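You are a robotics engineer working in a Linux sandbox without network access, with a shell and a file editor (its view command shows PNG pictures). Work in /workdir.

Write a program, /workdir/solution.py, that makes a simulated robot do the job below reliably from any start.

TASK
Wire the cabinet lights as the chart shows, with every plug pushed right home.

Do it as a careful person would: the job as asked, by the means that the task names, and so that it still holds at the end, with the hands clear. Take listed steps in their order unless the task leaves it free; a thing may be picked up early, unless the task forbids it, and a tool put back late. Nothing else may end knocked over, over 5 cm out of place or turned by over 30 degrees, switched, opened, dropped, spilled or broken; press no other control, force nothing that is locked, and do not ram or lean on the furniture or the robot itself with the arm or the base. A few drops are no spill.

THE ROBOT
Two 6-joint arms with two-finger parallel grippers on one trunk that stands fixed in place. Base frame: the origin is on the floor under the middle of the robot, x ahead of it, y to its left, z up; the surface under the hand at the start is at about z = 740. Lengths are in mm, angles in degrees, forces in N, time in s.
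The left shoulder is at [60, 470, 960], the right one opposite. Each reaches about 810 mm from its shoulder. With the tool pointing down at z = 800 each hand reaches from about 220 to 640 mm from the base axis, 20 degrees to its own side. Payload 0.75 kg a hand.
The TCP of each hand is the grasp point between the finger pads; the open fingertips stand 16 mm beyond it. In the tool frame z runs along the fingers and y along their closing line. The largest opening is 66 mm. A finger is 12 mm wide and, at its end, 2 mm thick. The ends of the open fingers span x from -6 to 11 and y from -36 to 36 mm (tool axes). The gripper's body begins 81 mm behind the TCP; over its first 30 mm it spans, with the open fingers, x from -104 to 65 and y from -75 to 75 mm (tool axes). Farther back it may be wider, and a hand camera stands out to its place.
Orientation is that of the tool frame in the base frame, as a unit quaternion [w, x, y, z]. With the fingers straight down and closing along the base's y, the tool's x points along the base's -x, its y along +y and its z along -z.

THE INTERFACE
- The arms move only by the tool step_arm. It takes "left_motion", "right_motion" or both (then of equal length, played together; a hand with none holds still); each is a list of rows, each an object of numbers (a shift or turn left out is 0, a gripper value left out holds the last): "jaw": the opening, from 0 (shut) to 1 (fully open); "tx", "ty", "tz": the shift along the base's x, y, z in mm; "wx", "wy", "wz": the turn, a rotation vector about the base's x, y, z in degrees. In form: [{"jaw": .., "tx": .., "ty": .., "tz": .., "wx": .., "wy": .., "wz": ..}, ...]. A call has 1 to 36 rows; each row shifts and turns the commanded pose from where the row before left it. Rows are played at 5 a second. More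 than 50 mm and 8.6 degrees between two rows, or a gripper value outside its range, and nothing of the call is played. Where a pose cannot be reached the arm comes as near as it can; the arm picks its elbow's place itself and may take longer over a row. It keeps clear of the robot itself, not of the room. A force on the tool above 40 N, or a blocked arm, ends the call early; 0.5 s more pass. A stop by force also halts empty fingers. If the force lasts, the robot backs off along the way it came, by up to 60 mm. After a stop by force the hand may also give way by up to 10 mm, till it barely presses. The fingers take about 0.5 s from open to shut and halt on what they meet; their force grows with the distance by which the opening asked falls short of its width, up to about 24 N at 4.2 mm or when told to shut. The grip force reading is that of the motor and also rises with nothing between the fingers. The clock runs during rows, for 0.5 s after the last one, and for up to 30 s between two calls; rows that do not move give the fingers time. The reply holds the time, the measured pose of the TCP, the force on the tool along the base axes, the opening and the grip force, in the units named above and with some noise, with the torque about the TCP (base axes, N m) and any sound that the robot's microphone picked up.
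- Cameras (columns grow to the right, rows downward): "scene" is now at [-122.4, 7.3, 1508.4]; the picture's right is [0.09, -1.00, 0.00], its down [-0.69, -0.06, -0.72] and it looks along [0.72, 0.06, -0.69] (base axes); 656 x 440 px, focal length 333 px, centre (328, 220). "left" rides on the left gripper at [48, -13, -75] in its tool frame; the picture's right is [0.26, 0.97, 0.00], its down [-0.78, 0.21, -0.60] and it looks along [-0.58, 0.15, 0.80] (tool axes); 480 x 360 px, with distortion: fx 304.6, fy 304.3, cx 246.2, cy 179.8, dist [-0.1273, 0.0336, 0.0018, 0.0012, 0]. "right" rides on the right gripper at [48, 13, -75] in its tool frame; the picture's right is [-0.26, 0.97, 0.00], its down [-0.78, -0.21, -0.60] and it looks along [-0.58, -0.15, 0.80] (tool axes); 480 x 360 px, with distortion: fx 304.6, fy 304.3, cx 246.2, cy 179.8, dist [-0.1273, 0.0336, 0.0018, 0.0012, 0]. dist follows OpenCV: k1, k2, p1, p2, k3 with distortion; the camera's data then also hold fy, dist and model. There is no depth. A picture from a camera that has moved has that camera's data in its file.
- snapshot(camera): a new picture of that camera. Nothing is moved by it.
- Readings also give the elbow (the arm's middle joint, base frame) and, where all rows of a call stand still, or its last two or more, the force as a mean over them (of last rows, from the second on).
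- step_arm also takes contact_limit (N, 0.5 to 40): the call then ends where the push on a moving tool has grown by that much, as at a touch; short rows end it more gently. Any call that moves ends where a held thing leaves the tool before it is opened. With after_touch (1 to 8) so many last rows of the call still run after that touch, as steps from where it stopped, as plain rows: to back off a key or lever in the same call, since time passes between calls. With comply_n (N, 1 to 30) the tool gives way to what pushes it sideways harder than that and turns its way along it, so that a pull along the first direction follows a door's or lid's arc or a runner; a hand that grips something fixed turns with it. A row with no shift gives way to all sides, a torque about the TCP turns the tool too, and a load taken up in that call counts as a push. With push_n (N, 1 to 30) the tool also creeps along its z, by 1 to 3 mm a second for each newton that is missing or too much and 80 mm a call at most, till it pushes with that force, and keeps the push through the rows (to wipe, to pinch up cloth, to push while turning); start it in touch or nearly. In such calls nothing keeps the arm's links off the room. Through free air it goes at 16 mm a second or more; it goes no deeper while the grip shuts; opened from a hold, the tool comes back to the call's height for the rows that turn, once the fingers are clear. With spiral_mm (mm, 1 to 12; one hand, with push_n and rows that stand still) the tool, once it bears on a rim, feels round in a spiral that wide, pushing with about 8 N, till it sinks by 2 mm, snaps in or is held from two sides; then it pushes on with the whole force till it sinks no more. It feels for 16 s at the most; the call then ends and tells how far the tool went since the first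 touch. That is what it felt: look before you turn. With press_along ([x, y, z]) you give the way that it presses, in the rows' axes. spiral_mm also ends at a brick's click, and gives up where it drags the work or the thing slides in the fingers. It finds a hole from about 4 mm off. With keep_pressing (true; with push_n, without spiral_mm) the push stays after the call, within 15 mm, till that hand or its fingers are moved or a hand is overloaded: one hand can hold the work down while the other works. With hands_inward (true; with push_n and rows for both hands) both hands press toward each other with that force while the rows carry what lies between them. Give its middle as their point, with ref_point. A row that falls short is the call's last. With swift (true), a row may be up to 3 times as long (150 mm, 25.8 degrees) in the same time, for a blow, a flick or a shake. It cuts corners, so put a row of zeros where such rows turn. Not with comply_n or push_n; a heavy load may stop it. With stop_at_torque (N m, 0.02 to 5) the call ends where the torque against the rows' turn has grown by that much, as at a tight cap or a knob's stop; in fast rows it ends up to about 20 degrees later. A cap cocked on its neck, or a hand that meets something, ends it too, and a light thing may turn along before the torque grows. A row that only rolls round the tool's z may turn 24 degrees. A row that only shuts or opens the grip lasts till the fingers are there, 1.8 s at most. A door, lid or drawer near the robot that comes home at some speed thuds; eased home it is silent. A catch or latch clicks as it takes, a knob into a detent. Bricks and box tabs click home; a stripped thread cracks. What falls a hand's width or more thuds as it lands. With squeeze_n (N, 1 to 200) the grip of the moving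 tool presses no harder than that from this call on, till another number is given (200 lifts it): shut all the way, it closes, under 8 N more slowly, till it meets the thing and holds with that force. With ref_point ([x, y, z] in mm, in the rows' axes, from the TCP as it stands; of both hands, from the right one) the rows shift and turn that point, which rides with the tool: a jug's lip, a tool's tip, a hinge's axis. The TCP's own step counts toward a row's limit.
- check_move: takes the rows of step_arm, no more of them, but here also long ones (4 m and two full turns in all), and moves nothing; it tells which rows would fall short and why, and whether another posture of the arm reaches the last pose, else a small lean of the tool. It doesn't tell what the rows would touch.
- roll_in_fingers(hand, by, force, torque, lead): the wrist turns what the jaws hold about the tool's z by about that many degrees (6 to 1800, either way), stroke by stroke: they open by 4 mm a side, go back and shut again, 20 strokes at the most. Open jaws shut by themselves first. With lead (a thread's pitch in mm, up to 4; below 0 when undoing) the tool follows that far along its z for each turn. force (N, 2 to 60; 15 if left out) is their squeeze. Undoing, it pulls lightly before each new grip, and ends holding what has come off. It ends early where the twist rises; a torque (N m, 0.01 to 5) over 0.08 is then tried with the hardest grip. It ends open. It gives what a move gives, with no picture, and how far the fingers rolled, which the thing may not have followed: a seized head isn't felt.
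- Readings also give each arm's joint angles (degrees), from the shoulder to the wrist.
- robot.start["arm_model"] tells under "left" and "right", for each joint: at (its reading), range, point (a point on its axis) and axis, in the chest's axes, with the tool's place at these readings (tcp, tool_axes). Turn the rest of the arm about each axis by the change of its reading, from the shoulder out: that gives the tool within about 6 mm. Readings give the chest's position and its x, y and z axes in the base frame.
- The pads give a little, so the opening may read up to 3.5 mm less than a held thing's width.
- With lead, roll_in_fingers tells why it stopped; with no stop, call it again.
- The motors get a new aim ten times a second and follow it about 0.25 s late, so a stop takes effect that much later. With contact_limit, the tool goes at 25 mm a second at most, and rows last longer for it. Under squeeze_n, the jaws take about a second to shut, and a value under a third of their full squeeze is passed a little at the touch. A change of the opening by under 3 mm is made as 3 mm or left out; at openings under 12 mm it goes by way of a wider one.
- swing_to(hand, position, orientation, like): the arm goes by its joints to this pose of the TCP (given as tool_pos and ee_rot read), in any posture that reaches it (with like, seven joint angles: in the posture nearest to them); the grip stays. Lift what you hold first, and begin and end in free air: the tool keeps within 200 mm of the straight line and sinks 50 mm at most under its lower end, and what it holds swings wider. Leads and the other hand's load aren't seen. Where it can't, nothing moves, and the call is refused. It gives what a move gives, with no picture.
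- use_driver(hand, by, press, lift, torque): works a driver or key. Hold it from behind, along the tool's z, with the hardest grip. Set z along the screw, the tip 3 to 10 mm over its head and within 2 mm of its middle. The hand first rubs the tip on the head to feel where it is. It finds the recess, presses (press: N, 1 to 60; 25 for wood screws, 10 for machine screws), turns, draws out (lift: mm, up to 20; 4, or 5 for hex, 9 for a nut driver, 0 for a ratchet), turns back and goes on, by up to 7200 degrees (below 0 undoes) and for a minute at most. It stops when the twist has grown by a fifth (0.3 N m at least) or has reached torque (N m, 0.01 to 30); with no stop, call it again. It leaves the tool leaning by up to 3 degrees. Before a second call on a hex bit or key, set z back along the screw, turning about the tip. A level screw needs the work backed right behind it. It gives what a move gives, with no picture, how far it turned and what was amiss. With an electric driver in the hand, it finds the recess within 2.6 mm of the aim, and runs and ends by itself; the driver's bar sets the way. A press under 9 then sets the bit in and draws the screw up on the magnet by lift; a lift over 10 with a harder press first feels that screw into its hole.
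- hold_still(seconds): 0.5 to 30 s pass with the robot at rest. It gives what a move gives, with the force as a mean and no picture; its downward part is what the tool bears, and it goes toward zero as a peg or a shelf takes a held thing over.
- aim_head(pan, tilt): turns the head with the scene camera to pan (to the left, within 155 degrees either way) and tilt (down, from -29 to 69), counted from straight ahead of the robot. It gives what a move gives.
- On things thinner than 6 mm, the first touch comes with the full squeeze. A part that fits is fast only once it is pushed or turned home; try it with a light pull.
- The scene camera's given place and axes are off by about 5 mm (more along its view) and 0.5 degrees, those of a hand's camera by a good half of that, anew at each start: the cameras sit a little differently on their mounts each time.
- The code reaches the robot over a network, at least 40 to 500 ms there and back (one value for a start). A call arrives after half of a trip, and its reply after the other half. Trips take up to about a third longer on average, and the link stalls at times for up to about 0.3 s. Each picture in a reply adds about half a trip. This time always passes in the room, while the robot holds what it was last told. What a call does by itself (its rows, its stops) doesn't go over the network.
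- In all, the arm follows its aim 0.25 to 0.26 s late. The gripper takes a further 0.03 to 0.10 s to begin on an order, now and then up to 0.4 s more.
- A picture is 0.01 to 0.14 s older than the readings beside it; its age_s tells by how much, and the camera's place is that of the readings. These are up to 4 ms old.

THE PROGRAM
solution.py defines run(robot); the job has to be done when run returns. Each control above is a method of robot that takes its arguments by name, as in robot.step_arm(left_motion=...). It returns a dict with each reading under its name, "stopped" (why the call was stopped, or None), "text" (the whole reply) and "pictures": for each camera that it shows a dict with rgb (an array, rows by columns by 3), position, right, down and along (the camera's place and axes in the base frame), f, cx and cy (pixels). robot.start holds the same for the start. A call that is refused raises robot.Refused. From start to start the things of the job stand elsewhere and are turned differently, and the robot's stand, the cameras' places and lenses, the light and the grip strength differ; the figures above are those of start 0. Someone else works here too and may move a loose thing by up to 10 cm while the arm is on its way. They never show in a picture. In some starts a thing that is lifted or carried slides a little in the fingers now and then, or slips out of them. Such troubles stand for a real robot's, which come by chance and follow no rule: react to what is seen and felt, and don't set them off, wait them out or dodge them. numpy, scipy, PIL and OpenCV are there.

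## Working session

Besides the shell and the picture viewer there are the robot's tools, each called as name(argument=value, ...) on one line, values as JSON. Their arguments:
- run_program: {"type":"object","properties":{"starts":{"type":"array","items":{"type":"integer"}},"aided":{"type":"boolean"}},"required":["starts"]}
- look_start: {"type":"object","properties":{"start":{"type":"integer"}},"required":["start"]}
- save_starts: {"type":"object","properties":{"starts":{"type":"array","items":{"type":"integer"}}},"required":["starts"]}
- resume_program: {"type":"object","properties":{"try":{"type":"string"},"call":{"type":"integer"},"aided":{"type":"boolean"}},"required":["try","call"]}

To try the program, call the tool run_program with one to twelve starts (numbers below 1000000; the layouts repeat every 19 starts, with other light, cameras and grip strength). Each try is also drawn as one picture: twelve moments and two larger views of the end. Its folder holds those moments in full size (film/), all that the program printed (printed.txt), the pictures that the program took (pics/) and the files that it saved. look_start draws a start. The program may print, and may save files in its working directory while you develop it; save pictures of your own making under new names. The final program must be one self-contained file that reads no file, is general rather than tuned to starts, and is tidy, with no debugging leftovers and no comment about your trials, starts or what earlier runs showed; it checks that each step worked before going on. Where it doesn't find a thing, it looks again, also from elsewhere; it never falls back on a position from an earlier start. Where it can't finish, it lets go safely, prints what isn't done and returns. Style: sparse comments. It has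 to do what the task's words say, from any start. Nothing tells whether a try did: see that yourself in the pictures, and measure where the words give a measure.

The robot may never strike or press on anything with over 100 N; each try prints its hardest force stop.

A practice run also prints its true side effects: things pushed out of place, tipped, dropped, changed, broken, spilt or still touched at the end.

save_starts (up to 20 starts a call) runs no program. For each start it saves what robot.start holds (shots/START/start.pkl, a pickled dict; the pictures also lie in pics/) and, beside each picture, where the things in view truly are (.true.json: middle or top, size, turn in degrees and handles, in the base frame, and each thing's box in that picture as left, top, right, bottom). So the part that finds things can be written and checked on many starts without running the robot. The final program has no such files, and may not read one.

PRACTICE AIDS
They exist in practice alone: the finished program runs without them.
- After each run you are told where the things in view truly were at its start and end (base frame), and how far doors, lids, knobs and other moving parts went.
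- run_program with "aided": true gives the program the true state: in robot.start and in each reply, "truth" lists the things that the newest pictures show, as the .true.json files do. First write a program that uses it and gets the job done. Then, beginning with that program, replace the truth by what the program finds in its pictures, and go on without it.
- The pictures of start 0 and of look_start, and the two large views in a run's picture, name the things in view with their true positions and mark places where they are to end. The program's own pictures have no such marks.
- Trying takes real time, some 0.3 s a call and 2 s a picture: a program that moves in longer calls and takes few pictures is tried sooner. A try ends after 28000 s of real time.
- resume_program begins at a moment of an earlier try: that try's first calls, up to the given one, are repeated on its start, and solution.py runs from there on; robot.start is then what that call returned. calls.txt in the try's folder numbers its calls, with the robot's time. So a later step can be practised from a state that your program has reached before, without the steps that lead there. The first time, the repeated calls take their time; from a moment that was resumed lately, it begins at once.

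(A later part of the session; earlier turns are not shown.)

```bash
cd /workdir && cat src/e_task.py
```

```text
HEEL, TOE = np.array([7.9, 0, 16.2]), np.array([-1.8, 0, 16.2])
FINGER_BACK = np.array([(x, 2 + 0.44 * up, 16.2 - up) for up in (0, 8, 16, 24) for x in (7.9 + 0.2 * up, -1.8 - 0.35 * up)])
GRIPPER_CORNERS = np.array([(x, y, -81) for x in (-104, 65) for y in (-75, 75)])
REACH, CLEAR_Z, CARRY_Z = 590.0, 110.0, 75.0
# The lean of the fingers against a plug: the best one, and the greatest that still shows its pin and socket.
BEST_PITCH, WORK_PITCH = 4, 20


def pin_tip(kind):
    return (BODY_LENGTH / 2 + PINS[kind][1]) * X


def plug_at(socket, depth=None, rise=0.0):
    """The pose of a plug whose pin is this deep in the socket, or right home."""
    kind = SOCKET_KIND[socket]
    depth = PINS[kind][1] if depth is None else depth
    return pose(np.array([depth, SOCKETS[socket], SOCKET_Z + rise]) - pin_tip(kind))


def unrolled(plug):
    return pose(plug[:3, 3], turn(heading(plug) * Z) @ turn(dip(plug) * Y))


def fingertip_height(hand):
    return carry(hand, [HEEL, TOE])[:, 2].min()


def grasp_pose(plug, pitch, lift=0.0):
    """The hand astride the plug's body with its fingertips at the underside, then drawn back by lift."""
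    hand = hand_pose((0, 0, 0), pitch - dip(plug), heading(plug))
    hand[:3, 3] = carry(unrolled(plug), (-8, 0, -BODY_WIDTH / 2)) - hand[:3, :3] @ (HEEL + lift * Z)
    return hand


def fouling(hand, opening):
    """How deep the fingers would be in a box."""
    points = np.concatenate([(FINGER_BACK + opening / 2 * Y) * [1, side, 1] for side in (1, -1)])
    x, y, z = carry(hand, points).T
    return np.max((ground(x, y) == BOX_HEIGHT) * np.maximum(BOX_HEIGHT - z, 0))


def clears_chart(hand):
    x, _, z = carry(hand, GRIPPER_CORNERS).T
    return (x < PANEL_X[1] + 5 + 0.5 * (z - TABLE_Z)).all()


def best_pitch(arm, plug):
    """The cost and the lean of the best grasp that this arm has on the plug; the cost is endless if it has none."""
    x, y, _ = plug[:3, 3] - arm.shoulder
    options = [(np.inf, BEST_PITCH)]
    if abs(heading(plug) - np.degrees(np.arctan2(y, x))) < 162:
        for pitch in range(-12, 43, 2):
            hand = grasp_pose(plug, pitch)
            if clears_chart(hand) and arm.stretch(hand) < REACH and -35 < pitch - dip(plug) < 43:
                options.append((abs(pitch - BEST_PITCH) + 2 * fouling(hand, 22), pitch))
    return min(options)


def within_reach(arm, goal):
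    while arm.stretch(goal) > REACH - 10:
        goal = nudged(goal, np.r_[5 * unit(arm.shoulder - carry(goal, -200 * Z)), 0, 0, 0])
    return goal


def measure(view, kind, guess, doubt):
    """Where a loose plug lies, seen from close by: flat, unless a tilt fits much better."""
    level = pose(guess[:3, 3], turn(heading(guess) * Z))
    plug, share = fit_plug(view, kind, level, (doubt, doubt, 0.7 * doubt, 0, 0, doubt), 2 * doubt, hops=1)
    if share < 0.85:
        tilted, tilted_share = fit_plug(view, kind, guess, (doubt, doubt, 0.7 * doubt, 12, 14, doubt), 2 * doubt, hops=3)
        if tilted_share > share + 0.1 and not sunk(tilted):
            plug, share = tilted, tilted_share
    if share < 0.5:
        raise Trouble("the plug is not where it was")
    rest = ground(*plug[:2, 3]) + BODY_WIDTH / 2
    if rest - 12 < plug[2, 3] < rest + (4.5 if abs(dip(plug)) < 1 else 0):
        plug = along_ray(view, plug, ray_scale(view, plug, rest))
    return plug


class Grip:
    """A plug between an arm's fingers."""

    def __init__(self, arm, kind, lying, grounded):
        self.arm, self.kind, self.scale = arm, kind, 1.0
        self.check()
        guess = inverse(arm.pose) @ lying
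        lean = np.degrees(np.arctan2(guess[2, 0], -guess[0, 0]))
        guess = arm.pose @ pose(guess[:3, 3] * [1, 0, 1], hand_pose((0, 0, 0), -lean)[:3, :3])
        view, flat = arm.look(), abs(dip(lying)) < 1
        seen, share = fit_plug(view, kind, guess, (4, 0.6, 3, 0, 0.5 if flat else 6, 0.4), 14, hops=0 if flat else 2)
        if share < 0.35:
            raise Trouble("no plug shows between the fingers")
        if grounded and flat:
            # With plug and fingertips on one surface, the plug's height calibrates its apparent size.
            self.scale = np.clip(ray_scale(view, seen, fingertip_height(arm.pose) + BODY_WIDTH / 2), 0.97, 1.03)
        self.held = inverse(arm.pose) @ along_ray(view, seen, self.scale)

    @property
    def pose(self):
        return self.arm.pose @ self.held

    def hand_for(self, plug):
        return plug @ inverse(self.held)

    def tip(self, socket):
        return carry(self.pose, pin_tip(self.kind)) - [0, SOCKETS[socket], SOCKET_Z]

    def is_in(self, socket):
        tip = self.tip(socket)
        return tip[0] > 3.5 and np.linalg.norm(tip[1:]) < 5

    def check(self):
        if not 9 < self.arm.opening < 15:
            raise Trouble("the fingers do not hold the plug")

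    def look(self):
        """Measure the plug in the fingers and the hand over the boxes; tells whether the boxes were recognised."""
        self.check()
        view = self.arm.look()
        guess = along_ray(view, self.pose, 1 / self.scale)
        seen, share = fit_plug(view, self.kind, guess, (0.5, 0.3, 0.5, 0, 0.3, 0.2), 0)
        if share < 0.85:
            slid, slid_share = fit_plug(view, self.kind, guess, (5, 0.4, 4, 0, 8, 0.4), 20, hops=2)
            if slid_share > share + 0.17:
                seen, share = slid, slid_share
        if share < 0.3:
            raise Trouble("the plug lies askew in the fingers")
        self.held = inverse(self.arm.pose) @ along_ray(view, seen, self.scale)
        hide_plug(view, self.kind, inverse(view.camera) @ seen)
        return self.arm.fix(view)

    def touches_face(self):
        """The tip bears on the box, which tells its true distance from the camera."""
        eye, tip = (self.arm.pose @ self.arm.mount)[:3, 3], carry(self.pose, pin_tip(self.kind))
        factor = np.clip(self.scale * (0.4 - eye[0]) / (tip[0] - eye[0]), 0.96, 1.04) / self.scale
        self.scale *= factor
        self.held = inverse(self.arm.pose) @ pose(eye + factor * (self.pose[:3, 3] - eye), self.pose[:3, :3])


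class Job:
    def __init__(self, robot):
        self.robot, self.grip = robot, None
        self.filled, self.home, self.duds = set(), set(), []
        self.lead_seen = None
        self.scene = find_panel(robot.start["pictures"]["scene"])
        self.scene = self.search_panel() if self.scene is None else self.scene
        self.arms = [Arm(robot, side, self.scene) for side in ("left", "right")]
        for arm in self.arms:
            arm.register(View(robot.start["pictures"][arm.side]))

    def search_panel(self):
        for aim in (None, (0, 48), (20, 45), (-20, 45), (0, 60)):
            if aim:
                self.robot.aim_head(pan=aim[0], tilt=aim[1])
            base = find_panel(self.robot.snapshot(camera="scene")["pictures"]["scene"])
            if base is not None:
                return base
        raise Trouble("the light panel is not to be seen")

    def follow_panel(self):
        base = self.search_panel()
        for arm in self.arms:
            arm.rebase(base)

    def other(self, arm):
        return self.arms[arm.side == "left"]

    def nearer_arm(self, y):
        return min(self.arms, key=lambda arm: abs(arm.shoulder[1] - y))

    def park(self, arm):
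        goal = arm.base @ hand_pose((330, 430 * arm.sign, PANEL_Z + 240))
        if distance(goal, arm.pose) > 40:
            arm.travel(goal, goal[2, 3] - 60)

    def overlook(self, arm, x, y, pitch=0):
        self.park(self.other(arm))
        for moved in (False, True):
            if moved:
                self.park(arm)
                self.follow_panel()
            arm.travel(within_reach(arm, hand_pose((x, y, 180), pitch)), CLEAR_Z, opening=FULL_OPENING)
            view = arm.look()
            if arm.fix(view) or arm.fix(view, wide=True):
                return view
        raise Trouble("the boxes are not to be seen")

    def is_loose(self, plug):
        taken = [plug_at(socket, depth) for socket in self.filled for depth in (None, 5)]
        return plug.share > 0.55 and all(distance(plug.pose, place) > 13 for place in taken + self.duds)

    def choose_first(self, plugs, sockets):
        """The options for a lead's first end, each with its cost and socket."""
        for plug in plugs:
            x, y, _ = plug.pose[:3, 3]
            mates = [other.pose[:3, 3] for other in plugs if other is not plug and (joins(plug, other) or joins(other, plug))]
            cost = 3 * min(70, *(best_pitch(arm, plug.pose)[0] for arm in self.arms)) + 200 * (1 - plug.share)
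            if not mates:
                cost += 300 + 3 * abs(y - self.lead_seen[1]) + 3 * min(x - 180, 0)
                yield cost, plug, min(sockets, key=lambda name: abs(SOCKETS[name] - y))
                continue
            # Keeping the ends in their order, and the loose end well to the side, lets the cable lie in a plain loop.
            side = np.sign(y - mates[0][1])
            socket = max(sockets, key=lambda name: side * SOCKETS[name])
            aside = side * (SOCKETS[socket] - mates[0][1])
            cost += max(aside - 70, 2 * (70 - aside)) + 3 * abs((y + mates[0][1]) / 2 - self.lead_seen[1])
            yield cost + 3 * min(x - 180, 0), plug, socket

    def choose_second(self, plugs, socket, wired):
        """The options for the other end of the lead that is plugged into the socket `wired`."""
        root = carry(plug_at(wired), -(BODY_LENGTH / 2 + BOOT_LENGTH) * X)
        for plug in plugs:
            boot = carry(plug.pose, -(BODY_LENGTH / 2 + BOOT_LENGTH) * X)
            span = np.linalg.norm(boot - root)
            paired = any(joins(plug, other) or joins(other, plug) for other in plugs if other is not plug)
            # Behind the boxes, part of the cable is used up by its turn at the socket.
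            if not paired and span < CABLE_LENGTH - 85 * (boot[0] > BOX_DEPTH):
                yield span + 300 * (1 - plug.share) - 60 * (plug.cable[:, 0].min() < BOX_DEPTH), plug, socket

    def find(self, kind, sockets, wired):
        """The plug to take next and its socket."""
        x, y = self.lead_seen
        stands = [(50, 0), (-20, -22), (-75, -22)]
        stands = stands if x > BOX_DEPTH else stands[1:] + stands[:1]
        for aside in (0, 110, -110, 220, -220):
            for stand, pitch in stands:
                across = np.clip(y + aside, PANEL_Y[0] + 50, PANEL_Y[1] - 50)
                view = self.overlook(self.nearer_arm(across), stand, across, pitch)
                for level in (0.0, BOX_HEIGHT, TABLE_Z):
                    plugs = [plug for plug in find_plugs(view, kind, level) if self.is_loose(plug)]
                    options = list(self.choose_second(plugs, sockets[0], wired) if wired else self.choose_first(plugs, sockets))
                    if options:
                        return min(options, key=lambda option: option[0])[1:]
        self.duds = []
        raise Trouble(f"no loose {kind} plug is to be seen")

    def grasp(self, arm, plug):
        kind, lying = plug.kind, plug.pose
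        arm.travel(within_reach(arm, grasp_pose(lying, best_pitch(arm, lying)[1], 55)), CLEAR_Z, opening=36)
        self.duds.append(lying)
        for lift, doubt in ((20, 9), (4, 4)):
            view = arm.look()
            arm.fix(view)
            lying = measure(view, kind, lying, doubt)
            cost, pitch = best_pitch(arm, lying)
            if cost == np.inf:
                raise Trouble("the plug is out of reach")
            opening = 28 if fouling(grasp_pose(lying, pitch), 28) < 2 else 20
            arm.settle(grasp_pose(lying, pitch, lift), 2.0, opening)
        self.duds.pop()
        hand = grasp_pose(lying, pitch)
        grounded = fingertip_height(hand) < ground(*carry(hand, HEEL)[:2]) + 2
        if grounded:
            arm.press(-Z, 3, 6)
        else:
            arm.settle(hand, 2.0)
        arm.jaws(0, 4)
        self.grip = Grip(arm, kind, lying, grounded)
        return pitch

    def release(self, arm):
        self.grip = None
        arm.jaws(25, 3)
        arm.move(arm.pose @ pose(-45 * Z))

    def set_down(self, place):
        """Lay the held plug flat on the panel."""
        grip, arm = self.grip, self.grip.arm
        self.lead_seen = place[:2, 3]
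        goal = grip.hand_for(pose((*place[:2, 3], BODY_WIDTH / 2 + 5), turn(heading(place) * Z)))
        arm.travel(goal, max(arm.pose[2, 3], goal[2, 3] + 8), pace=15)
        arm.press(-Z, 3, 6)
        self.release(arm)

    def bring_nearer(self):
        """Move a far plug to where the hand can take it more upright."""
        arm, start = self.grip.arm, self.grip.pose
        place = pose(start[:3, 3], turn(heading(start) * Z))
        while best_pitch(arm, place)[1] > 12 and distance(place, start) < 90:
            place = nudged(place, np.r_[5 * unit((arm.shoulder - place[:3, 3]) * [2, 1, 0]), 0, 0, 0])
        arm.move(nudged(arm.pose, np.r_[0, 0, 15, 0, 0, 0]))
        self.set_down(place)

    def carry_over(self, socket):
        grip, arm = self.grip, self.grip.arm
        for moved in (False, True):
            if moved:
                self.follow_panel()
            arm.travel(within_reach(arm, grip.hand_for(plug_at(socket, -12, 38))), CARRY_Z, pace=18)
            if grip.look():
                arm.settle(grip.hand_for(plug_at(socket, -11)), 2.5)
                return
        raise Trouble("the socket is not to be seen")

    def hold_panel(self, holder, beside):
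        """Press the panel down and back with shut fingers, on a bare spot as near to the work as is safe."""
        x = 105 if holder.side == "left" else -60
        lean = turn(-25 * holder.sign * X) @ hand_pose((0, 0, 0))[:3, :3]
        spots = [pose((x + shift, beside + holder.sign * aside, 26), lean)
                 for aside in range(200, 620, 30) for shift in (0, 25)]
        spots = [spot for spot in spots if -300 < spot[1, 3] < 320 and holder.stretch(spot) < REACH - 25][:10]
        if not spots:
            raise Trouble("the panel cannot be held")
        holder.travel(within_reach(holder, spots[0] @ pose(-100 * Z)), CLEAR_Z + 30, opening=0)
        view = holder.look()
        holder.fix(view)

        def clutter(spot):
            x, y, _ = carry(spot, 26 * Z)
            image, seen = view.flatten(x + np.arange(-14.0, 15), y + np.arange(-14.0, 15), 0.0)
            red = image[..., 0] / panel_colour(view)[0]
            return max(np.mean(seen & ((red < 0.52) | (red > 1.3))) + 0.1 * np.mean(~seen), 0.02)

        spot = min(spots, key=clutter)
        holder.move(spot @ pose(-50 * Z), spot)
        holder.press(np.array([-0.3, 0, -1]), 20, 12, comply_n=2, keep_pressing=True)

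    def edge_forward(self, socket):
        """Move the pin up to the hole in short steps along its axis, until it is in or bears on something."""
        grip, ahead = self.grip, 0.0
        for step in range(16):
            grip.look()
            tip = grip.tip(socket)
            ahead = max(0.0, ahead + depth - tip[0]) if step else 0.0
            if tip[0] > 4 or ahead > 5:
                return
            lined_up = np.linalg.norm(tip[1:]) < 0.7 + 0.07 * step
            depth = max(tip[0] + 2.5, -5)
            if not lined_up and tip[0] < -0.5:
                depth = min(depth, -2.5)
            grip.arm.move(grip.hand_for(plug_at(socket, depth)))

    def enter(self, socket):
        """Put the pin's tip into the hole."""
        grip, arm = self.grip, self.grip.arm
        for attempt in range(5):
            self.edge_forward(socket)
            if not grip.is_in(socket):
                arm.press(X, 7, 6, comply_n=1)
                grip.look()
            if abs(grip.tip(socket)[0]) <= 3.5:
                grip.touches_face()
                if attempt % 2 or np.linalg.norm(grip.tip(socket)[1:]) < 1.5:
                    arm.press(X, 10, 10, spiral_mm=3)
                    grip.look()
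            if grip.is_in(socket):
                return
            arm.settle(nudged(arm.pose, np.r_[-6 - max(grip.tip(socket)[0], 0), 0, 0, 0, 0, 0]), 2.5)
            arm.settle(grip.hand_for(plug_at(socket, -7)), 2.5)
        raise Trouble("the pin does not find the hole")

    def push_home(self, socket):
        grip, snapped = self.grip, False
        for force in (15, 20, 24, 26, 27):
            reply = grip.arm.press(X, force, 14, comply_n=1)
            snapped = snapped or "snap" in reply["text"]
            if reply["stopped"]:
                break
            if snapped or force > 20:
                grip.look()
                if grip.tip(socket)[0] > PINS[grip.kind][1] - (2.5 if snapped else 1.0):
                    return
        raise Trouble("the plug does not go home")

    def pick_arm(self, plug, socket):
        def cost(arm):
            stretch = arm.stretch(grasp_pose(plug_at(socket), 10))
            return max(best_pitch(arm, plug)[0], 6) + 100 * (stretch > REACH - 20) + 0.01 * stretch

        return min(self.arms, key=cost)

    def connect(self, kind, sockets, wired):
        """Put a plug into one of these sockets; wired is the socket that holds the lead's other end, if any."""
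        plug, socket = self.find(kind, sockets, wired)
        self.lead_seen = plug.pose[:2, 3]
        arm = self.pick_arm(plug.pose, socket)
        if distance(arm.pose, plug.pose) > distance(self.other(arm).pose, plug.pose):
            self.overlook(arm, 20, plug.pose[1, 3])
        if self.grasp(arm, plug) > WORK_PITCH and plug.pose[0, 3] > BOX_DEPTH + 70:
            self.bring_nearer()
            return
        self.carry_over(socket)
        self.hold_panel(self.other(arm), SOCKETS[socket])
        self.enter(socket)
        self.filled.add(socket)
        self.duds = []
        self.push_home(socket)
        self.release(arm)
        self.lead_seen = np.array([2 * BOX_DEPTH, (SOCKETS[socket] + np.mean([SOCKETS[name] for name in sockets])) / 2])

    def depth_in(self, view, socket):
        """How deep the view shows a plug to be in this socket, or None if it shows none."""
        kind = SOCKET_KIND[socket]
        fits = [fit_plug(view, kind, plug_at(socket, PINS[kind][1] - short), (3, 0.7, 0.7, 0, 1, 1), 3)
                for short in range(0, int(PINS[kind][1]) - 3, 5)]
        plug, share = max(fits, key=lambda fit: fit[1])
        return carry(plug, pin_tip(kind))[0] if share > 0.45 else None

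    def secure(self, socket):
        """Look at a plug from close by, and push it again unless it is home."""
        kind, arm = SOCKET_KIND[socket], self.pick_arm(plug_at(socket), socket)
        self.overlook(arm, -30, SOCKETS[socket])
        for lift in (50, 25):
            arm.settle(grasp_pose(plug_at(socket), BEST_PITCH, lift), 3.0, 36)
            view = arm.look()
            depth = self.depth_in(view, socket) if arm.fix(view) else None
            if depth is not None:
                break
        else:
            self.filled.remove(socket)
            return
        if depth < PINS[kind][1] - 1.5:
            for lift in (20, 0):
                arm.settle(grasp_pose(plug_at(socket, depth), BEST_PITCH, lift), 1.5, 24)
            arm.jaws(0, 4)
            self.grip = Grip(arm, kind, plug_at(socket, depth), False)
            self.hold_panel(self.other(arm), SOCKETS[socket])
            self.push_home(socket)
            self.release(arm)
        self.home.add(socket)

    def inspect(self):
        """Look along the row and note which plugs are right home."""
        self.home, pending = set(), sorted(self.filled, key=SOCKETS.get)
        while pending:
            group = [socket for socket in pending if SOCKETS[socket] < SOCKETS[pending[0]] + 190]
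            pending, y = pending[len(group):], (SOCKETS[group[0]] + SOCKETS[group[-1]]) / 2
            view = self.overlook(self.nearer_arm(y), -45, y)
            self.home |= {socket for socket in group
                          if (self.depth_in(view, socket) or 0) > PINS[SOCKET_KIND[socket]][1] - 1.5}

    def let_go(self):
        """Put down what is held, where that is safe, and take the hands off the work."""
        grip = self.grip
        if grip:
            self.lead_seen = grip.pose[:2, 3]
            inserted = any(grip.is_in(socket) for socket in self.filled)
            if 9 < grip.arm.opening < 15 and not inserted and grip.pose[0, 3] < 0:
                self.set_down(pose((-25 - pin_tip(grip.kind)[0], grip.pose[1, 3], 0)))
        self.grip = None
        for arm in self.arms:
            if arm.pose[2, 3] < CLEAR_Z:
                self.release(arm) if arm.opening > 3 else arm.move(arm.pose @ pose(-45 * Z))

    def attempt(self, step, *arguments):
        """Do a step; if it goes wrong, leave things so that it can be tried afresh."""
        try:
            step(*arguments)
        except (Trouble, self.robot.Refused) as trouble:
            print(trouble)
            for _ in range(3):
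                try:
                    return self.let_go()
                except (Trouble, self.robot.Refused):
                    self.grip = None

    def wire_lead(self, number):
        kind, *ends = CHART[number]
        self.lead_seen = np.array([PANEL_X[1], np.interp(number + 0.5, (0, len(CHART)), PANEL_Y[::-1])])
        for _ in range(12):
            sockets = [name for name in ends if name not in self.filled]
            if sockets:
                self.attempt(self.connect, kind, sockets, next((name for name in ends if name in self.filled), None))
        return self.filled >= set(ends)

    def wire(self):
        for arm in self.arms:
            self.attempt(self.park, arm)
        for arm in self.arms[::-1]:
            self.attempt(self.overlook, arm, 0, 170 * arm.sign)
        for _ in range(3):
            wired = all(self.wire_lead(number) for number in range(len(CHART)))
            self.attempt(self.inspect)
            for socket in sorted(self.filled - self.home):
                self.attempt(self.secure, socket)
            if not wired or len(self.home) == len(SOCKETS):
                break
        for arm in self.arms:
            self.attempt(self.park, arm)


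def run(robot):
    try:
        job = Job(robot)
    except Trouble as trouble:
        print("Nothing is wired:", trouble)
        return
    job.wire()
    missing = [socket for socket in SOCKETS if socket not in job.home]
    print("Not plugged home: " + ", ".join(missing) if missing else "All plugs are home.")
```

```bash
cd /workdir && cat src/b_vision.py src/d_find.py
```

```text
class View:
    """A picture with its lens, the camera's pose and a mask of what the fingers hide."""

    def __init__(self, picture):
        self.rgb = picture["rgb"].astype(np.float32)
        self.focal = np.array([picture["f"], picture.get("fy", picture["f"])])
        self.centre = np.array([picture["cx"], picture["cy"]])
        self.dist = np.array(picture.get("dist", np.zeros(5)), float)
        axes = np.column_stack([picture["right"], picture["down"], picture["along"]])
        self.camera = pose(picture["position"], Rotation.from_matrix(axes).as_matrix())
        self.clear = np.ones(self.rgb.shape[:2], np.float32)

    def pixels(self, points):
        """Pixels of points in the camera's frame; those far outside the lens's field are sent off the picture."""
        flat = points[..., :2] / np.maximum(points[..., 2:], 1e-3)
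        x, y = flat[..., 0], flat[..., 1]
        r2 = np.minimum(x * x + y * y, 2.0)
        k1, k2, p1, p2, _ = self.dist
        gain = 1 + k1 * r2 + k2 * r2 * r2
        near = r2 < 2.0
        bent = np.stack([x * gain + near * (2 * p1 * x * y + p2 * (r2 + 2 * x * x)),
                         y * gain + near * (p1 * (r2 + 2 * y * y) + 2 * p2 * x * y)], -1)
        return np.clip(bent * self.focal + self.centre, -8000, 8000)

    def project(self, points):
        return self.pixels(carry(inverse(self.camera), points))

    def shows(self, pixels):
        return sample(self.clear, pixels) > 0.99

    def flatten(self, xs, ys, z):
        """The level plane at height z as a picture, rows along xs, with the mask of where it is seen."""
        grid = np.stack(np.meshgrid(xs, ys, [z], indexing="ij"), -1)[:, :, 0]
        pixels = self.project(grid)
        return sample(self.rgb, pixels), self.shows(pixels)


def sample(image, pixels):
    count = pixels[..., 0].size
    flat = np.zeros((-(-count // 512) * 512 + 512, 2), np.float32)
    flat[:count] = pixels.reshape(-1, 2)
    values = cv2.remap(image, flat.reshape(-1, 512, 2), None, cv2.INTER_LINEAR)
    return values.reshape(len(flat), -1)[:count].reshape(pixels.shape[:-1] + image.shape[2:])


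# Points on an object's edges. tint is the direction of the colour step going inward (zero: any step).
Edges = namedtuple("Edges", "point tangent inward tint weight")
BRIGHT, DARK, ANY = np.full(3, 0.577), np.full(3, -0.577), np.zeros(3)


def edges(points, tangents, inwards, tint, weight=1.0):
    points = np.asarray(points, float)
    spread = [np.broadcast_to(np.asarray(part, float), points.shape) for part in (tangents, inwards, tint)]
    return Edges(points, *spread, np.full(len(points), weight))


def joined(groups):
    return Edges(*[np.concatenate(parts) for parts in zip(*groups)])


def subset(outline, keep):
    return Edges(*[part[keep] for part in outline])


def line_edges(start, end, inward, tint, weight=1.0, spacing=3.0):
    start, end = np.array(start, float), np.array(end, float)
    length = np.linalg.norm(end - start)
    steps = np.linspace(2.0, length - 2.0, max(2, int(length / spacing)))[:, None] / length
    return edges(start + steps * (end - start), unit(end - start), inward, tint, weight)


def ring_edges(middle, radius, first, second, count, tint, weight=1.0):
    angles = np.linspace(0, 2 * np.pi, count, endpoint=False)[:, None]
    outward = np.cos(angles) * first + np.sin(angles) * second
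    return edges(middle + radius * outward, np.cross(np.cross(first, second), outward), -outward, tint, weight)


def edge_normals(view, outline, placed):
    """Pixels and inward normals of edge points, for an object at the pose `placed` in the camera's frame."""
    pixels = view.pixels(carry(placed, outline.point))
    along = unit(view.pixels(carry(placed, outline.point + 0.05 * outline.tangent)) - pixels)
    inward = view.pixels(carry(placed, outline.point + 0.05 * outline.inward)) - pixels
    normals = np.column_stack([-along[:, 1], along[:, 0]])
    return pixels, normals * np.sign((normals * inward).sum(1))[:, None]


def edge_steps(view, outline, pixels, normals, span):
    """The colour step at each offset along each normal."""
    offsets = np.arange(-span - 1, span + 1.01, 0.5)
    across = np.column_stack([-normals[:, 1], normals[:, 0]])[:, None]
    line = pixels[:, None] + offsets[None, :, None] * normals[:, None]
    profile = sum(sample(view.rgb, line + side * across) for side in (-1, 0, 1)) / 3
    step = profile[:, 4:] - profile[:, :-4]
    steps = np.where(outline.tint.any(1)[:, None], (step * outline.tint[:, None]).sum(2), np.linalg.norm(step, axis=2))
    seen = view.shows(line)
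    return offsets[2:-2], np.where(seen[:, 4:] & seen[:, :-4], steps, 0.0)


def find_edges(view, outline, pixels, normals, span):
    offsets, steps = edge_steps(view, outline, pixels, normals, span + 0.5)
    best = np.argmax(np.sqrt(np.maximum(steps, 0)) * (1 - 0.3 * (offsets / span) ** 2), axis=1)
    best = np.clip(best, 1, len(offsets) - 2)
    rows = np.arange(len(best))
    before, peak, after = (steps[rows, best + k] for k in (-1, 0, 1))
    bend = np.minimum(before - 2 * peak + after, -1e-6)
    found = offsets[best] + 0.5 * np.clip(0.5 * (before - after) / bend, -2, 2)
    return found, np.where((before > 0) & (after > 0), np.clip((peak - 6) / 20, 0, 1), 0.0)


def best_shift(view, outline, pixels, normals, reach):
    """The shift of the whole outline in the picture that meets the most edges, and how well it does."""
    offsets, steps = edge_steps(view, outline, pixels, normals, 1.5 * reach)
    steps = np.sqrt(np.clip(steps, 0, 80)) * outline.weight[:, None]
    axis = np.arange(-reach, reach + 0.1)
    shifts = np.stack(np.meshgrid(axis, axis), -1).reshape(-1, 2)
    index = np.rint((normals @ shifts.T - offsets[0]) * 2).astype(int)
    score = np.take_along_axis(steps, np.clip(index, 0, len(offsets) - 1), 1).sum(0)
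    score *= 1 - 0.1 * (shifts ** 2).sum(1) / reach ** 2
    return shifts[score.argmax()], score.max()


Fit = namedtuple("Fit", "values covariance support share")


def fit_outline(view, outline_at, place, prior, reach=0, start=None, spans=(4, 3, 2, 2)):
    """Fit the parameters of place(), an object's pose in the camera's frame, to the edges in the picture."""
    information = np.linalg.inv(prior)
    values = np.zeros(len(prior)) if start is None else np.array(start, float)
    for number, span in enumerate(spans):
        outline = outline_at(place(values))
        pixels, normals = edge_normals(view, outline, place(values))
        if reach and number == 0 and len(pixels):
            pixels = pixels + best_shift(view, outline, pixels, normals, reach)[0]
        seen = view.shows(pixels + 2 * normals) & view.shows(pixels - 2 * normals)
        if seen.sum() < 6:
            return Fit(values, prior, 0.0, 0.0)
        outline, pixels, normals = subset(outline, seen), pixels[seen], normals[seen]
        found, strength = find_edges(view, outline, pixels, normals, span)
        goal = (pixels * normals).sum(1) + found

        def misses(trial):
            return (view.pixels(carry(place(trial), outline.point)) * normals).sum(1) - goal

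        for scale in (np.inf if reach and number == 0 else span, span / 2, span / 4):
            miss = misses(values)
            slope = np.column_stack([(misses(values + step) - miss) / 0.01 for step in 0.01 * np.eye(len(values))])
            weight = strength * outline.weight / (1 + (miss / scale) ** 2)
            total = information + slope.T @ (slope * weight[:, None])
            values = values - np.linalg.solve(total, slope.T @ (weight * miss) + information @ values)
    support = (strength * outline.weight)[np.abs(misses(values)) < 1.0].sum()
    return Fit(values, np.linalg.inv(total), support, support / outline.weight.sum())


def label_edges(near, far, middle, half):
    z, left, right = BOX_HEIGHT + 0.5, middle + half, middle - half
    return [line_edges((near, right, z), (near, left, z), X, BRIGHT),
            line_edges((far, right, z), (far, left, z), -X, BRIGHT),
            line_edges((near, right, z), (far, right, z), Y, BRIGHT),
            line_edges((near, left, z), (far, left, z), -Y, BRIGHT)]


def panel_faces():
    """The printed and moulded edges of the boxes, each group with the direction from which it can be seen."""
    groups = []
    for name, (middle, width, _) in BOXES.items():
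        left, right, back, top = middle + width / 2, middle - width / 2, BOX_DEPTH - 0.7, BOX_HEIGHT - 0.7
        if name.startswith("lamp"):
            groups.append((ring_edges(np.array([44.6, middle, 25.7]), 24.8, X, Y, 40, BRIGHT), Z))
        else:
            groups += [(side, Z) for side in label_edges(37.1, 55.5, middle, width / 2 - 7)]
        groups += [(line_edges((back, right, top), (back, left, top), -X, ANY, 0.4, 5), -X),
                   (line_edges((0, left - 0.7, top), (back, left - 0.7, top), -Y, ANY, 0.4, 5), -Y),
                   (line_edges((0, right + 0.7, top), (back, right + 0.7, top), Y, ANY, 0.4, 5), Y),
                   (line_edges((0.7, right, 0.7), (0.7, left, 0.7), Z, ANY, 0.25, 5), -X)]
    for name, y in SOCKETS.items():
        groups += [(side, Z) for side in label_edges(3.85, 17.2, y, 12.15)]
        groups.append((ring_edges(np.array([0, y, SOCKET_Z]), PINS[SOCKET_KIND[name]][0] + 0.27, Y, Z, 12, DARK), -X))
    return joined([group for group, _ in groups]), np.concatenate([[face] * len(group.point) for group, face in groups])


PANEL_EDGES, PANEL_FACING = panel_faces()


def panel_outline(placed):
    to_camera = unit(inverse(placed)[:3, 3] - PANEL_EDGES.point)
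    least = np.where(PANEL_FACING[:, 1] == 0, 0.3, 0.05)
    return subset(PANEL_EDGES, (to_camera * PANEL_FACING).sum(1) > least)


def row_template(xs, ys):
    """The tops of the boxes as seen from above."""
    x, y = np.meshgrid(xs, ys, indexing="ij")
    image = np.full(x.shape + (3,), (130, 150, 150), np.float32)
    row = (x > 0) & (x < BOX_DEPTH)
    image[row & (abs(y) < 345)] = (80, 85, 85)
    for name, (middle, width, colour) in BOXES.items():
        image[row & (abs(y - middle) < width / 2)] = colour
        if name.startswith("lamp"):
            image[np.hypot(x - 44.6, y - middle) < 24.8] = (235, 235, 220)
        else:
            image[(abs(x - 46.3) < 9.2) & (abs(y - middle) < width / 2 - 7)] = 200
    for middle in SOCKETS.values():
        image[(abs(x - 10.5) < 6.7) & (abs(y - middle) < 12.2)] = 200
    return image


def detail(image, seen):
    seen = seen.astype(np.float32)
    mean = cv2.GaussianBlur(image * seen[..., None], (0, 0), 5) / (cv2.GaussianBlur(seen, (0, 0), 5)[..., None] + 1e-6)
    return (image - mean) * seen[..., None]


def match_row(view, reach, yaws):
    """Search the row of boxes near where the view's pose puts it; gives the camera's pose and the likeness."""
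    xs, ys = np.arange(-20.0, 92, 2), np.arange(-380.0, 380, 2)
    template = row_template(xs, ys)
    template = detail(template, np.ones(template.shape[:2]))
    wide_x, wide_y = np.arange(-20.0 - reach, 92 + reach, 2), np.arange(-380.0 - reach, 380 + reach, 2)
    given, best = view.camera, (None, -1.0)
    for yaw in yaws:
        view.camera = pose(given[:3, 3], turn(yaw * Z) @ given[:3, :3])
        image, seen = view.flatten(wide_x, wide_y, BOX_HEIGHT)
        image = detail(image, seen)
        energy = cv2.matchTemplate((image ** 2).sum(2), np.ones(template.shape[:2], np.float32), cv2.TM_CCORR)
        likeness = cv2.matchTemplate(image, template, cv2.TM_CCORR) / np.sqrt((energy + 1e6) * (template ** 2).sum())
        i, j = np.unravel_index(likeness.argmax(), likeness.shape)
        if likeness[i, j] > best[1]:
            best = (pose((reach - 2 * i, reach - 2 * j, 0)) @ view.camera, likeness[i, j])
    view.camera = given
    return best


def finger_outline(opening):
    groups = []
    for side in (1, -1):
        flip = np.array([1, side, 1])
        heel, toe = np.array([7.9, opening / 2, 16.2]) * flip, np.array([-1.8, opening / 2, 16.2]) * flip
        back = heel + 2.05 * side * Y
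        groups += [line_edges(back, back + np.array([6.0, 13.1, -30]) * flip, -X, DARK),
                   line_edges(toe, toe + np.array([-12.5, 3.5, -35]) * flip, side * Y, DARK),
                   line_edges(heel, toe, side * Y, DARK, spacing=1.8)]
    return joined(groups)


FINGER_PARTS = [
    [(7.9, 0, 16.2), (7.9, 2.1, 16.2), (-1.8, 0, 16.2), (18, 24, -33), (18, 4.5, -33), (-28, 7.3, -57), (-28, 40, -57)],
    [(x, y, z) for x, z in ((19, -31), (12, -26), (24, -45), (-28, -57), (-10, -30)) for y in (12, 75)],
]


def fill_hull(view, mask, points, value):
    """Paint the outline of a convex solid, given by its corners in the camera's frame."""
    pairs = np.triu_indices(len(points), 1)
    steps = np.linspace(0, 1, 5)[:, None, None]
    dense = points[pairs[0]] * steps + points[pairs[1]] * (1 - steps)
    hull = cv2.convexHull(np.rint(view.pixels(dense.reshape(-1, 3)) * 8).astype(np.int32))
    cv2.fillConvexPoly(mask, hull, value, cv2.LINE_8, 3)


def hide_fingers(view, mount, opening):
    for side in (1, -1):
        for part in FINGER_PARTS:
            corners = (np.array(part, float) + opening / 2 * Y) * [1, side, 1]
            fill_hull(view, view.clear, carry(inverse(mount), corners), 0.0)
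    view.clear = cv2.erode(view.clear, np.ones((3, 3), np.uint8))


# A plug's outline as it shows, less the mirroring edges: body length, width and rounding, pin radius and reach.
PLUG_LOOKS = {"black": (25.2, 12.3, 1.4, 3.15, 43.0), "white": (25.8, 13.0, 1.95, 1.6, 26.5)}


def plug_parts(kind):
    """Body, boot and pin as clouds of corners; x runs along the pin from the middle of the body."""
    length, width, rounding, radius, tip = PLUG_LOOKS[kind]

    def rings(*sections):
        angles = np.linspace(0, 2 * np.pi, 16, endpoint=False)
        return np.array([(x, r * np.cos(a), r * np.sin(a)) for x, r in sections for a in angles])

    signs = np.array([(a, b, c) for a in (1, -1) for b in (1, -1) for c in (1, -1)])
    corner = np.array([length, width, width]) / 2 - rounding + rounding * unit(np.array([X, Y, Z, X + Y, Y + Z, X + Z]))
    body = (signs[:, None] * corner).reshape(-1, 3)
    boot = rings((-length / 2, 4.0), (-length / 2 - BOOT_LENGTH, 2.8))
    dome = [(tip - radius + radius * np.sin(a), radius * np.cos(a)) for a in np.radians([0, 25, 50, 75])]
    return body, boot, rings((length / 2, radius), *dome)


PLUG_PARTS = {kind: plug_parts(kind) for kind in PINS}
PLUG_TINT = {"black": DARK, "white": unit(np.array([1.0, 0.2, 0.4]))}


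def plug_outline(kind, placed):
    """The plug's silhouette as seen from the camera; a white one also shows the near edge of its top."""
    parts = PLUG_PARTS[kind]
    flats = [(seen[:, :2] / seen[:, 2:] * 300).astype(np.float32) for seen in (carry(placed, part) for part in parts)]
    orders = [cv2.convexHull(flat, returnPoints=False)[:, 0] for flat in flats]
    groups = []
    for number, (part, flat, order) in enumerate(zip(parts, flats, orders)):
        loop = np.r_[order, order[0]]
        lengths = np.r_[0, np.cumsum(np.linalg.norm(np.diff(flat[loop], axis=0), axis=1))]
        marks = np.linspace(0, lengths[-1], (64, 20, 36)[number], endpoint=False)
        side = np.searchsorted(lengths, marks, "right") - 1
        share = ((marks - lengths[side]) / np.diff(lengths)[side])[:, None]
        first, second = loop[side], loop[side + 1]
        points = part[first] + share * (part[second] - part[first])
        spots = flat[first] + share * (flat[second] - flat[first])
        keep = np.ones(len(points), bool) if number != 1 else points[:, 0] > part[:, 0].min() + 1
        for other in set(range(3)) - {number}:
            hull = flats[other][orders[other]]
            keep &= [cv2.pointPolygonTest(hull, (float(u), float(v)), True) < -0.7 for u, v in spots]
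        at_tip = points[:, 0] > part[:, 0].max() - PINS[kind][0]
        tint, weight = (ANY, 0.5 + at_tip) if number == 2 else (PLUG_TINT[kind], 1.0)
        tangents = unit(part[second] - part[first])
        if number == 0 and kind == "white":
            weight = np.where(points[:, 2] < 0, 0.5, 1.0)
        groups.append(subset(edges(points, tangents, unit(part.mean(0) - points), tint, weight), keep))
    eye = inverse(placed)[:3, 3]
    if kind == "white" and abs(eye[0]) > BODY_LENGTH:
        x, z = np.sign(eye[0]) * (BODY_LENGTH / 2 - 0.7), BODY_WIDTH / 2 - 0.6
        groups.append(line_edges((x, -6, z), (x, 6, z), -x * X, ANY, spacing=1.2))
    return joined(groups)


def hide_plug(view, kind, placed):
    mask = np.ones_like(view.clear)
    for part in PLUG_PARTS[kind]:
        corners = np.rint(view.pixels(carry(placed, part)) * 8).astype(np.int32)
        cv2.fillConvexPoly(mask, cv2.convexHull(corners), 0.0, cv2.LINE_8, 3)
    view.clear = view.clear * cv2.erode(mask, np.ones((3, 3), np.uint8))


Plug = namedtuple("Plug", "kind pose share cable")
SHADE_RANGE = {"black": (0.5, 1.15), "white": (0.0, 0.7)}


def ground(x, y):
    """The height of what a plug would lie on."""
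    on_panel = (x > PANEL_X[0]) & (x < PANEL_X[1]) & (y > PANEL_Y[0]) & (y < PANEL_Y[1])
    height = np.where(on_panel, 0.0, TABLE_Z)
    for middle, width, _ in BOXES.values():
        height = np.where((x > 0) & (x < BOX_DEPTH) & (abs(y - middle) < width / 2), BOX_HEIGHT, height)
    return height


def panel_colour(view):
    xs = np.r_[np.arange(PANEL_X[0], -20, 3), np.arange(BOX_DEPTH + 20, PANEL_X[1], 3)]
    image, seen = view.flatten(xs, np.arange(*PANEL_Y, 3), 0.0)
    if seen.sum() < 100:
        raise Trouble("the panel is not in view")
    return np.median(image[seen], axis=0)


def lead_coloured(kind, ratio):
    """Whether colours, given as ratios to the panel's, could be those of such a lead."""
    red, green, blue = np.moveaxis(ratio, -1, 0)
    neutral = (red > 0.9 * green) & (red < 1.3 * green) & (blue > 0.85 * green) & (blue < 1.25 * green)
    return neutral & (green < 0.6 if kind == "black" else (red > 0.95) & (red > 1.025 * green))


class Level:
    """A level of the view as a map in mm, on which leads of one colour stand out bright."""

    def __init__(self, view, kind, z):
        self.kind, self.xs, self.ys = kind, np.arange(-220.0, 285), np.arange(-430.0, 430)
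        image, self.seen = view.flatten(self.xs, self.ys, z)
        ratio = np.where(self.seen[..., None], image / panel_colour(view), 1.0).astype(np.float32)
        ratio = cv2.GaussianBlur(ratio, (0, 0), 0.8)
        self.shade = (np.log(ratio + 0.08) @ PLUG_TINT[kind]).astype(np.float32)
        self.coloured = cv2.blur(lead_coloured(kind, ratio).astype(np.float32), (3, 3))

    def at(self, image, points):
        return sample(image, (points - [self.xs[0], self.ys[0]])[..., ::-1])

    def likely_plugs(self):
        """Places and headings where the map looks like a plug's body with its boot, best first."""
        shade, responses = np.clip(self.shade, *SHADE_RANGE[self.kind]), []
        yaws, (u, v) = np.arange(0, 360, 10), np.mgrid[-32:33, -32:33]
        for angle in np.radians(yaws):
            x, y = u * np.cos(angle) + v * np.sin(angle), abs(v * np.cos(angle) - u * np.sin(angle))
            inside = (abs(x) < 13) & (y < 6.5) | (x < 0) & (x > -27) & (y < 3.5)
            around = (abs(x) < 24) & (y < 15) & ((y > 9) | (x > 16))
            responses.append(cv2.filter2D(shade, -1, inside / inside.sum() - around / around.sum()))
        best = np.max(responses, axis=0) * cv2.blur(self.coloured, (9, 9))
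        rows, columns = np.nonzero((best == cv2.dilate(best, np.ones((15, 15)))) & (best > 0.08))
        turns = yaws[np.array(responses)[:, rows, columns].argmax(0)]
        return np.column_stack([self.xs[rows], self.ys[columns], turns])[np.argsort(-best[rows, columns])]

    def ridge(self, points, angles):
        along = np.stack([np.cos(angles), np.sin(angles)], -1)
        across = along[..., ::-1] * [-1, 1]
        middle, left, right = (sum(self.at(self.shade, points + side * across + step * along) for step in (-2, 0, 2)) / 3
                               for side in (0, 5, -5))
        contrast = np.clip(np.minimum(middle - left, middle - right) / 0.3, 0, 1)
        return contrast * (0.3 + 0.7 * self.at(self.coloured, points))

    def follow(self, plug):
        """The likeliest course of the plug's cable, in steps of 4 mm, up to where it is lost."""
        points = carry(plug, [(-BODY_LENGTH / 2 - BOOT_LENGTH + 2, side, 0) for side in range(-3, 4)])[:, :2]
        angles, scores = np.full(len(points), np.radians(heading(plug) + 180)), np.zeros(len(points))
        paths, bends = points[:, None], np.linspace(-0.3, 0.3, 7)
        best, best_score = paths[0, :0], 0.0
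        for _ in range(int(CABLE_LENGTH / 4) + 3):
            angles = (angles[:, None] + bends).ravel()
            parents = np.repeat(np.arange(len(points)), len(bends))
            points = points[parents] + 4 * np.column_stack([np.cos(angles), np.sin(angles)])
            scores = (scores[:, None] - 3 * bends ** 2).ravel() + self.ridge(points, angles) - 0.25
            order = np.argsort(-scores)
            cells = np.rint(np.c_[points / 1.5, angles / 0.15])[order]
            keep = order[np.sort(np.unique(cells, axis=0, return_index=True)[1])[:150]]
            paths = np.concatenate([paths[parents[keep]], points[keep, None]], 1)
            points, angles, scores = points[keep], angles[keep], scores[keep]
            if scores[0] > best_score:
                best, best_score = paths[0], scores[0]
            if scores[0] < best_score - 3:
                break
        return best


def behind_box(view, points):
    ray = points[:, None] + unit(view.camera[:3, 3] - points)[:, None] * np.array([-1.0, 4, 10, 20])[:, None]
    return ((ground(ray[..., 0], ray[..., 1]) == BOX_HEIGHT) & (ray[..., 2] < BOX_HEIGHT - 5)).any(1)


def fit_plug(view, kind, guess, doubt, reach, hops=0):
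    """Fit a plug that may be off the guess by this much along and about its own axes; each hop tries other turns."""
    free, to_camera = np.flatnonzero(doubt), inverse(view.camera)
    spread = np.array(doubt, float)[free]

    def place(values):
        step = np.eye(6)[:, free] @ values
        return to_camera @ guess @ pose(step[:3], turn(step[3:]))

    def outline_at(placed):
        outline = plug_outline(kind, placed)
        return subset(outline, ~behind_box(view, carry(view.camera @ placed, outline.point)))

    def merit(fit):
        return fit.share * min(1.0, fit.support / 25) - 0.015 * ((fit.values / spread) ** 2).sum()

    prior = np.diag(spread ** 2)
    best = fit_outline(view, outline_at, place, prior, reach)
    turns = [size * spread * (free == axis) for axis in (3, 4, 5) if doubt[axis] > 3
             for size in ((-1.5, -0.7, 0.7, 1.5) if axis == 4 else (-1, 1))]
    for _ in range(hops):
        rival = max((fit_outline(view, outline_at, place, prior, reach, best.values + step) for step in turns), key=merit)
        if merit(rival) < merit(best) + 0.01:
            break
        best = rival
    return view.camera @ place(best.values), best.share * min(1.0, best.support / 25)


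def along_ray(view, plug, scale):
    eye = view.camera[:3, 3]
    return pose(eye + scale * (plug[:3, 3] - eye), plug[:3, :3])


def ray_scale(view, plug, z):
    """The factor on the plug's distance from the camera that puts it at height z."""
    return (view.camera[2, 3] - z) / (view.camera[2, 3] - plug[2, 3])


def plug_coloured(view, kind, plug):
    """Whether body and boot have the lead's colour all over, and a black plug's pin is bright."""
    def ratios(points):
        pixels = view.project(carry(plug, points))
        return sample(view.rgb, pixels) * view.shows(pixels)[:, None] / panel_colour(view)

    top = ratios([(x, y, BODY_WIDTH / 2) for x in range(-10, 11) for y in (-3, 0, 3)])
    boot = ratios([(x, y, 2) for x in range(-24, -16) for y in (-1, 0, 1)])
    pin = ratios([(x, 0, 1) for x in range(22, 40)])
    if kind == "black":
        return min(lead_coloured(kind, top).mean(), lead_coloured(kind, boot).mean(), (pin[:, 1] > 0.65).mean()) > 0.6
    unlettered = np.percentile(top[:, 1], 8) > 0.7 * np.percentile(top[:, 1], 80)
    return unlettered and lead_coloured(kind, top).mean() > 0.7 and np.median(boot[:, 0]) > 0.9


def sunk(plug):
    """Whether the plug would lie inside a box."""
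    x, y, z = carry(plug, [(x, y, 0) for x in (-10, 0, 10) for y in (-3, 3)]).T
    return (z < ground(x, y) - 9).any()


def fit_loose(view, kind, x, y, z, yaw):
    """The plug, flat or tilted, that best fits at about this place and heading."""
    fits = [fit_plug(view, kind, pose((x, y, z), turn((yaw + swing) * Z)), (10, 10, 0, 0, 0, 10), 5)
            for swing in (0, -12, 12)]
    flat, share = max(fits, key=lambda fit: fit[1])
    if 0.35 < share < 0.8:
        tilted = fit_plug(view, kind, flat, (10, 10, 8, 10, 16, 8), 4, hops=2)
        if tilted[1] > share + 0.12:
            return tilted
    return flat, share


def find_plugs(view, kind, level):
    """The plugs of this colour that lie on this level, each with the course of its cable."""
    spots, cables, found = Level(view, kind, level + 8).likely_plugs(), Level(view, kind, level + 4), []
    on_level = np.any([ground(spots[:, 0] + step, spots[:, 1]) == level for step in (-20, 0, 20)], axis=0)
    for x, y, yaw in spots[on_level][:12]:
        for about in (0, 180):
            plug, share = fit_loose(view, kind, x, y, level + BODY_WIDTH / 2, yaw + about)
            if share > 0.5 and not sunk(plug) and plug_coloured(view, kind, plug):
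                flat = along_ray(view, plug, ray_scale(view, plug, level + BODY_WIDTH / 2))
                found.append(Plug(kind, plug, share, cables.follow(flat)))
    plugs = []
    for plug in sorted(found, key=lambda plug: -plug.share - 0.02 * min(len(plug.cable), 10)):
        if len(plug.cable) >= 3 and all(distance(plug.pose, other.pose) > 24 for other in plugs):
            plugs.append(plug)
    return plugs


def distance(first, second):
    return np.linalg.norm(first[:2, 3] - second[:2, 3])


def dip(plug):
    """How far the pin points below the level."""
    return -np.degrees(np.arcsin(plug[2, 0]))


def joins(plug, other):
    """Whether the plug's cable runs into the other plug's boot."""
    boot = carry(other.pose, (-BODY_LENGTH / 2 - BOOT_LENGTH - 8, 0, 0))[:2]
    return len(plug.cable) > 50 and np.linalg.norm(plug.cable[50:] - boot, axis=1).min() < 7
```

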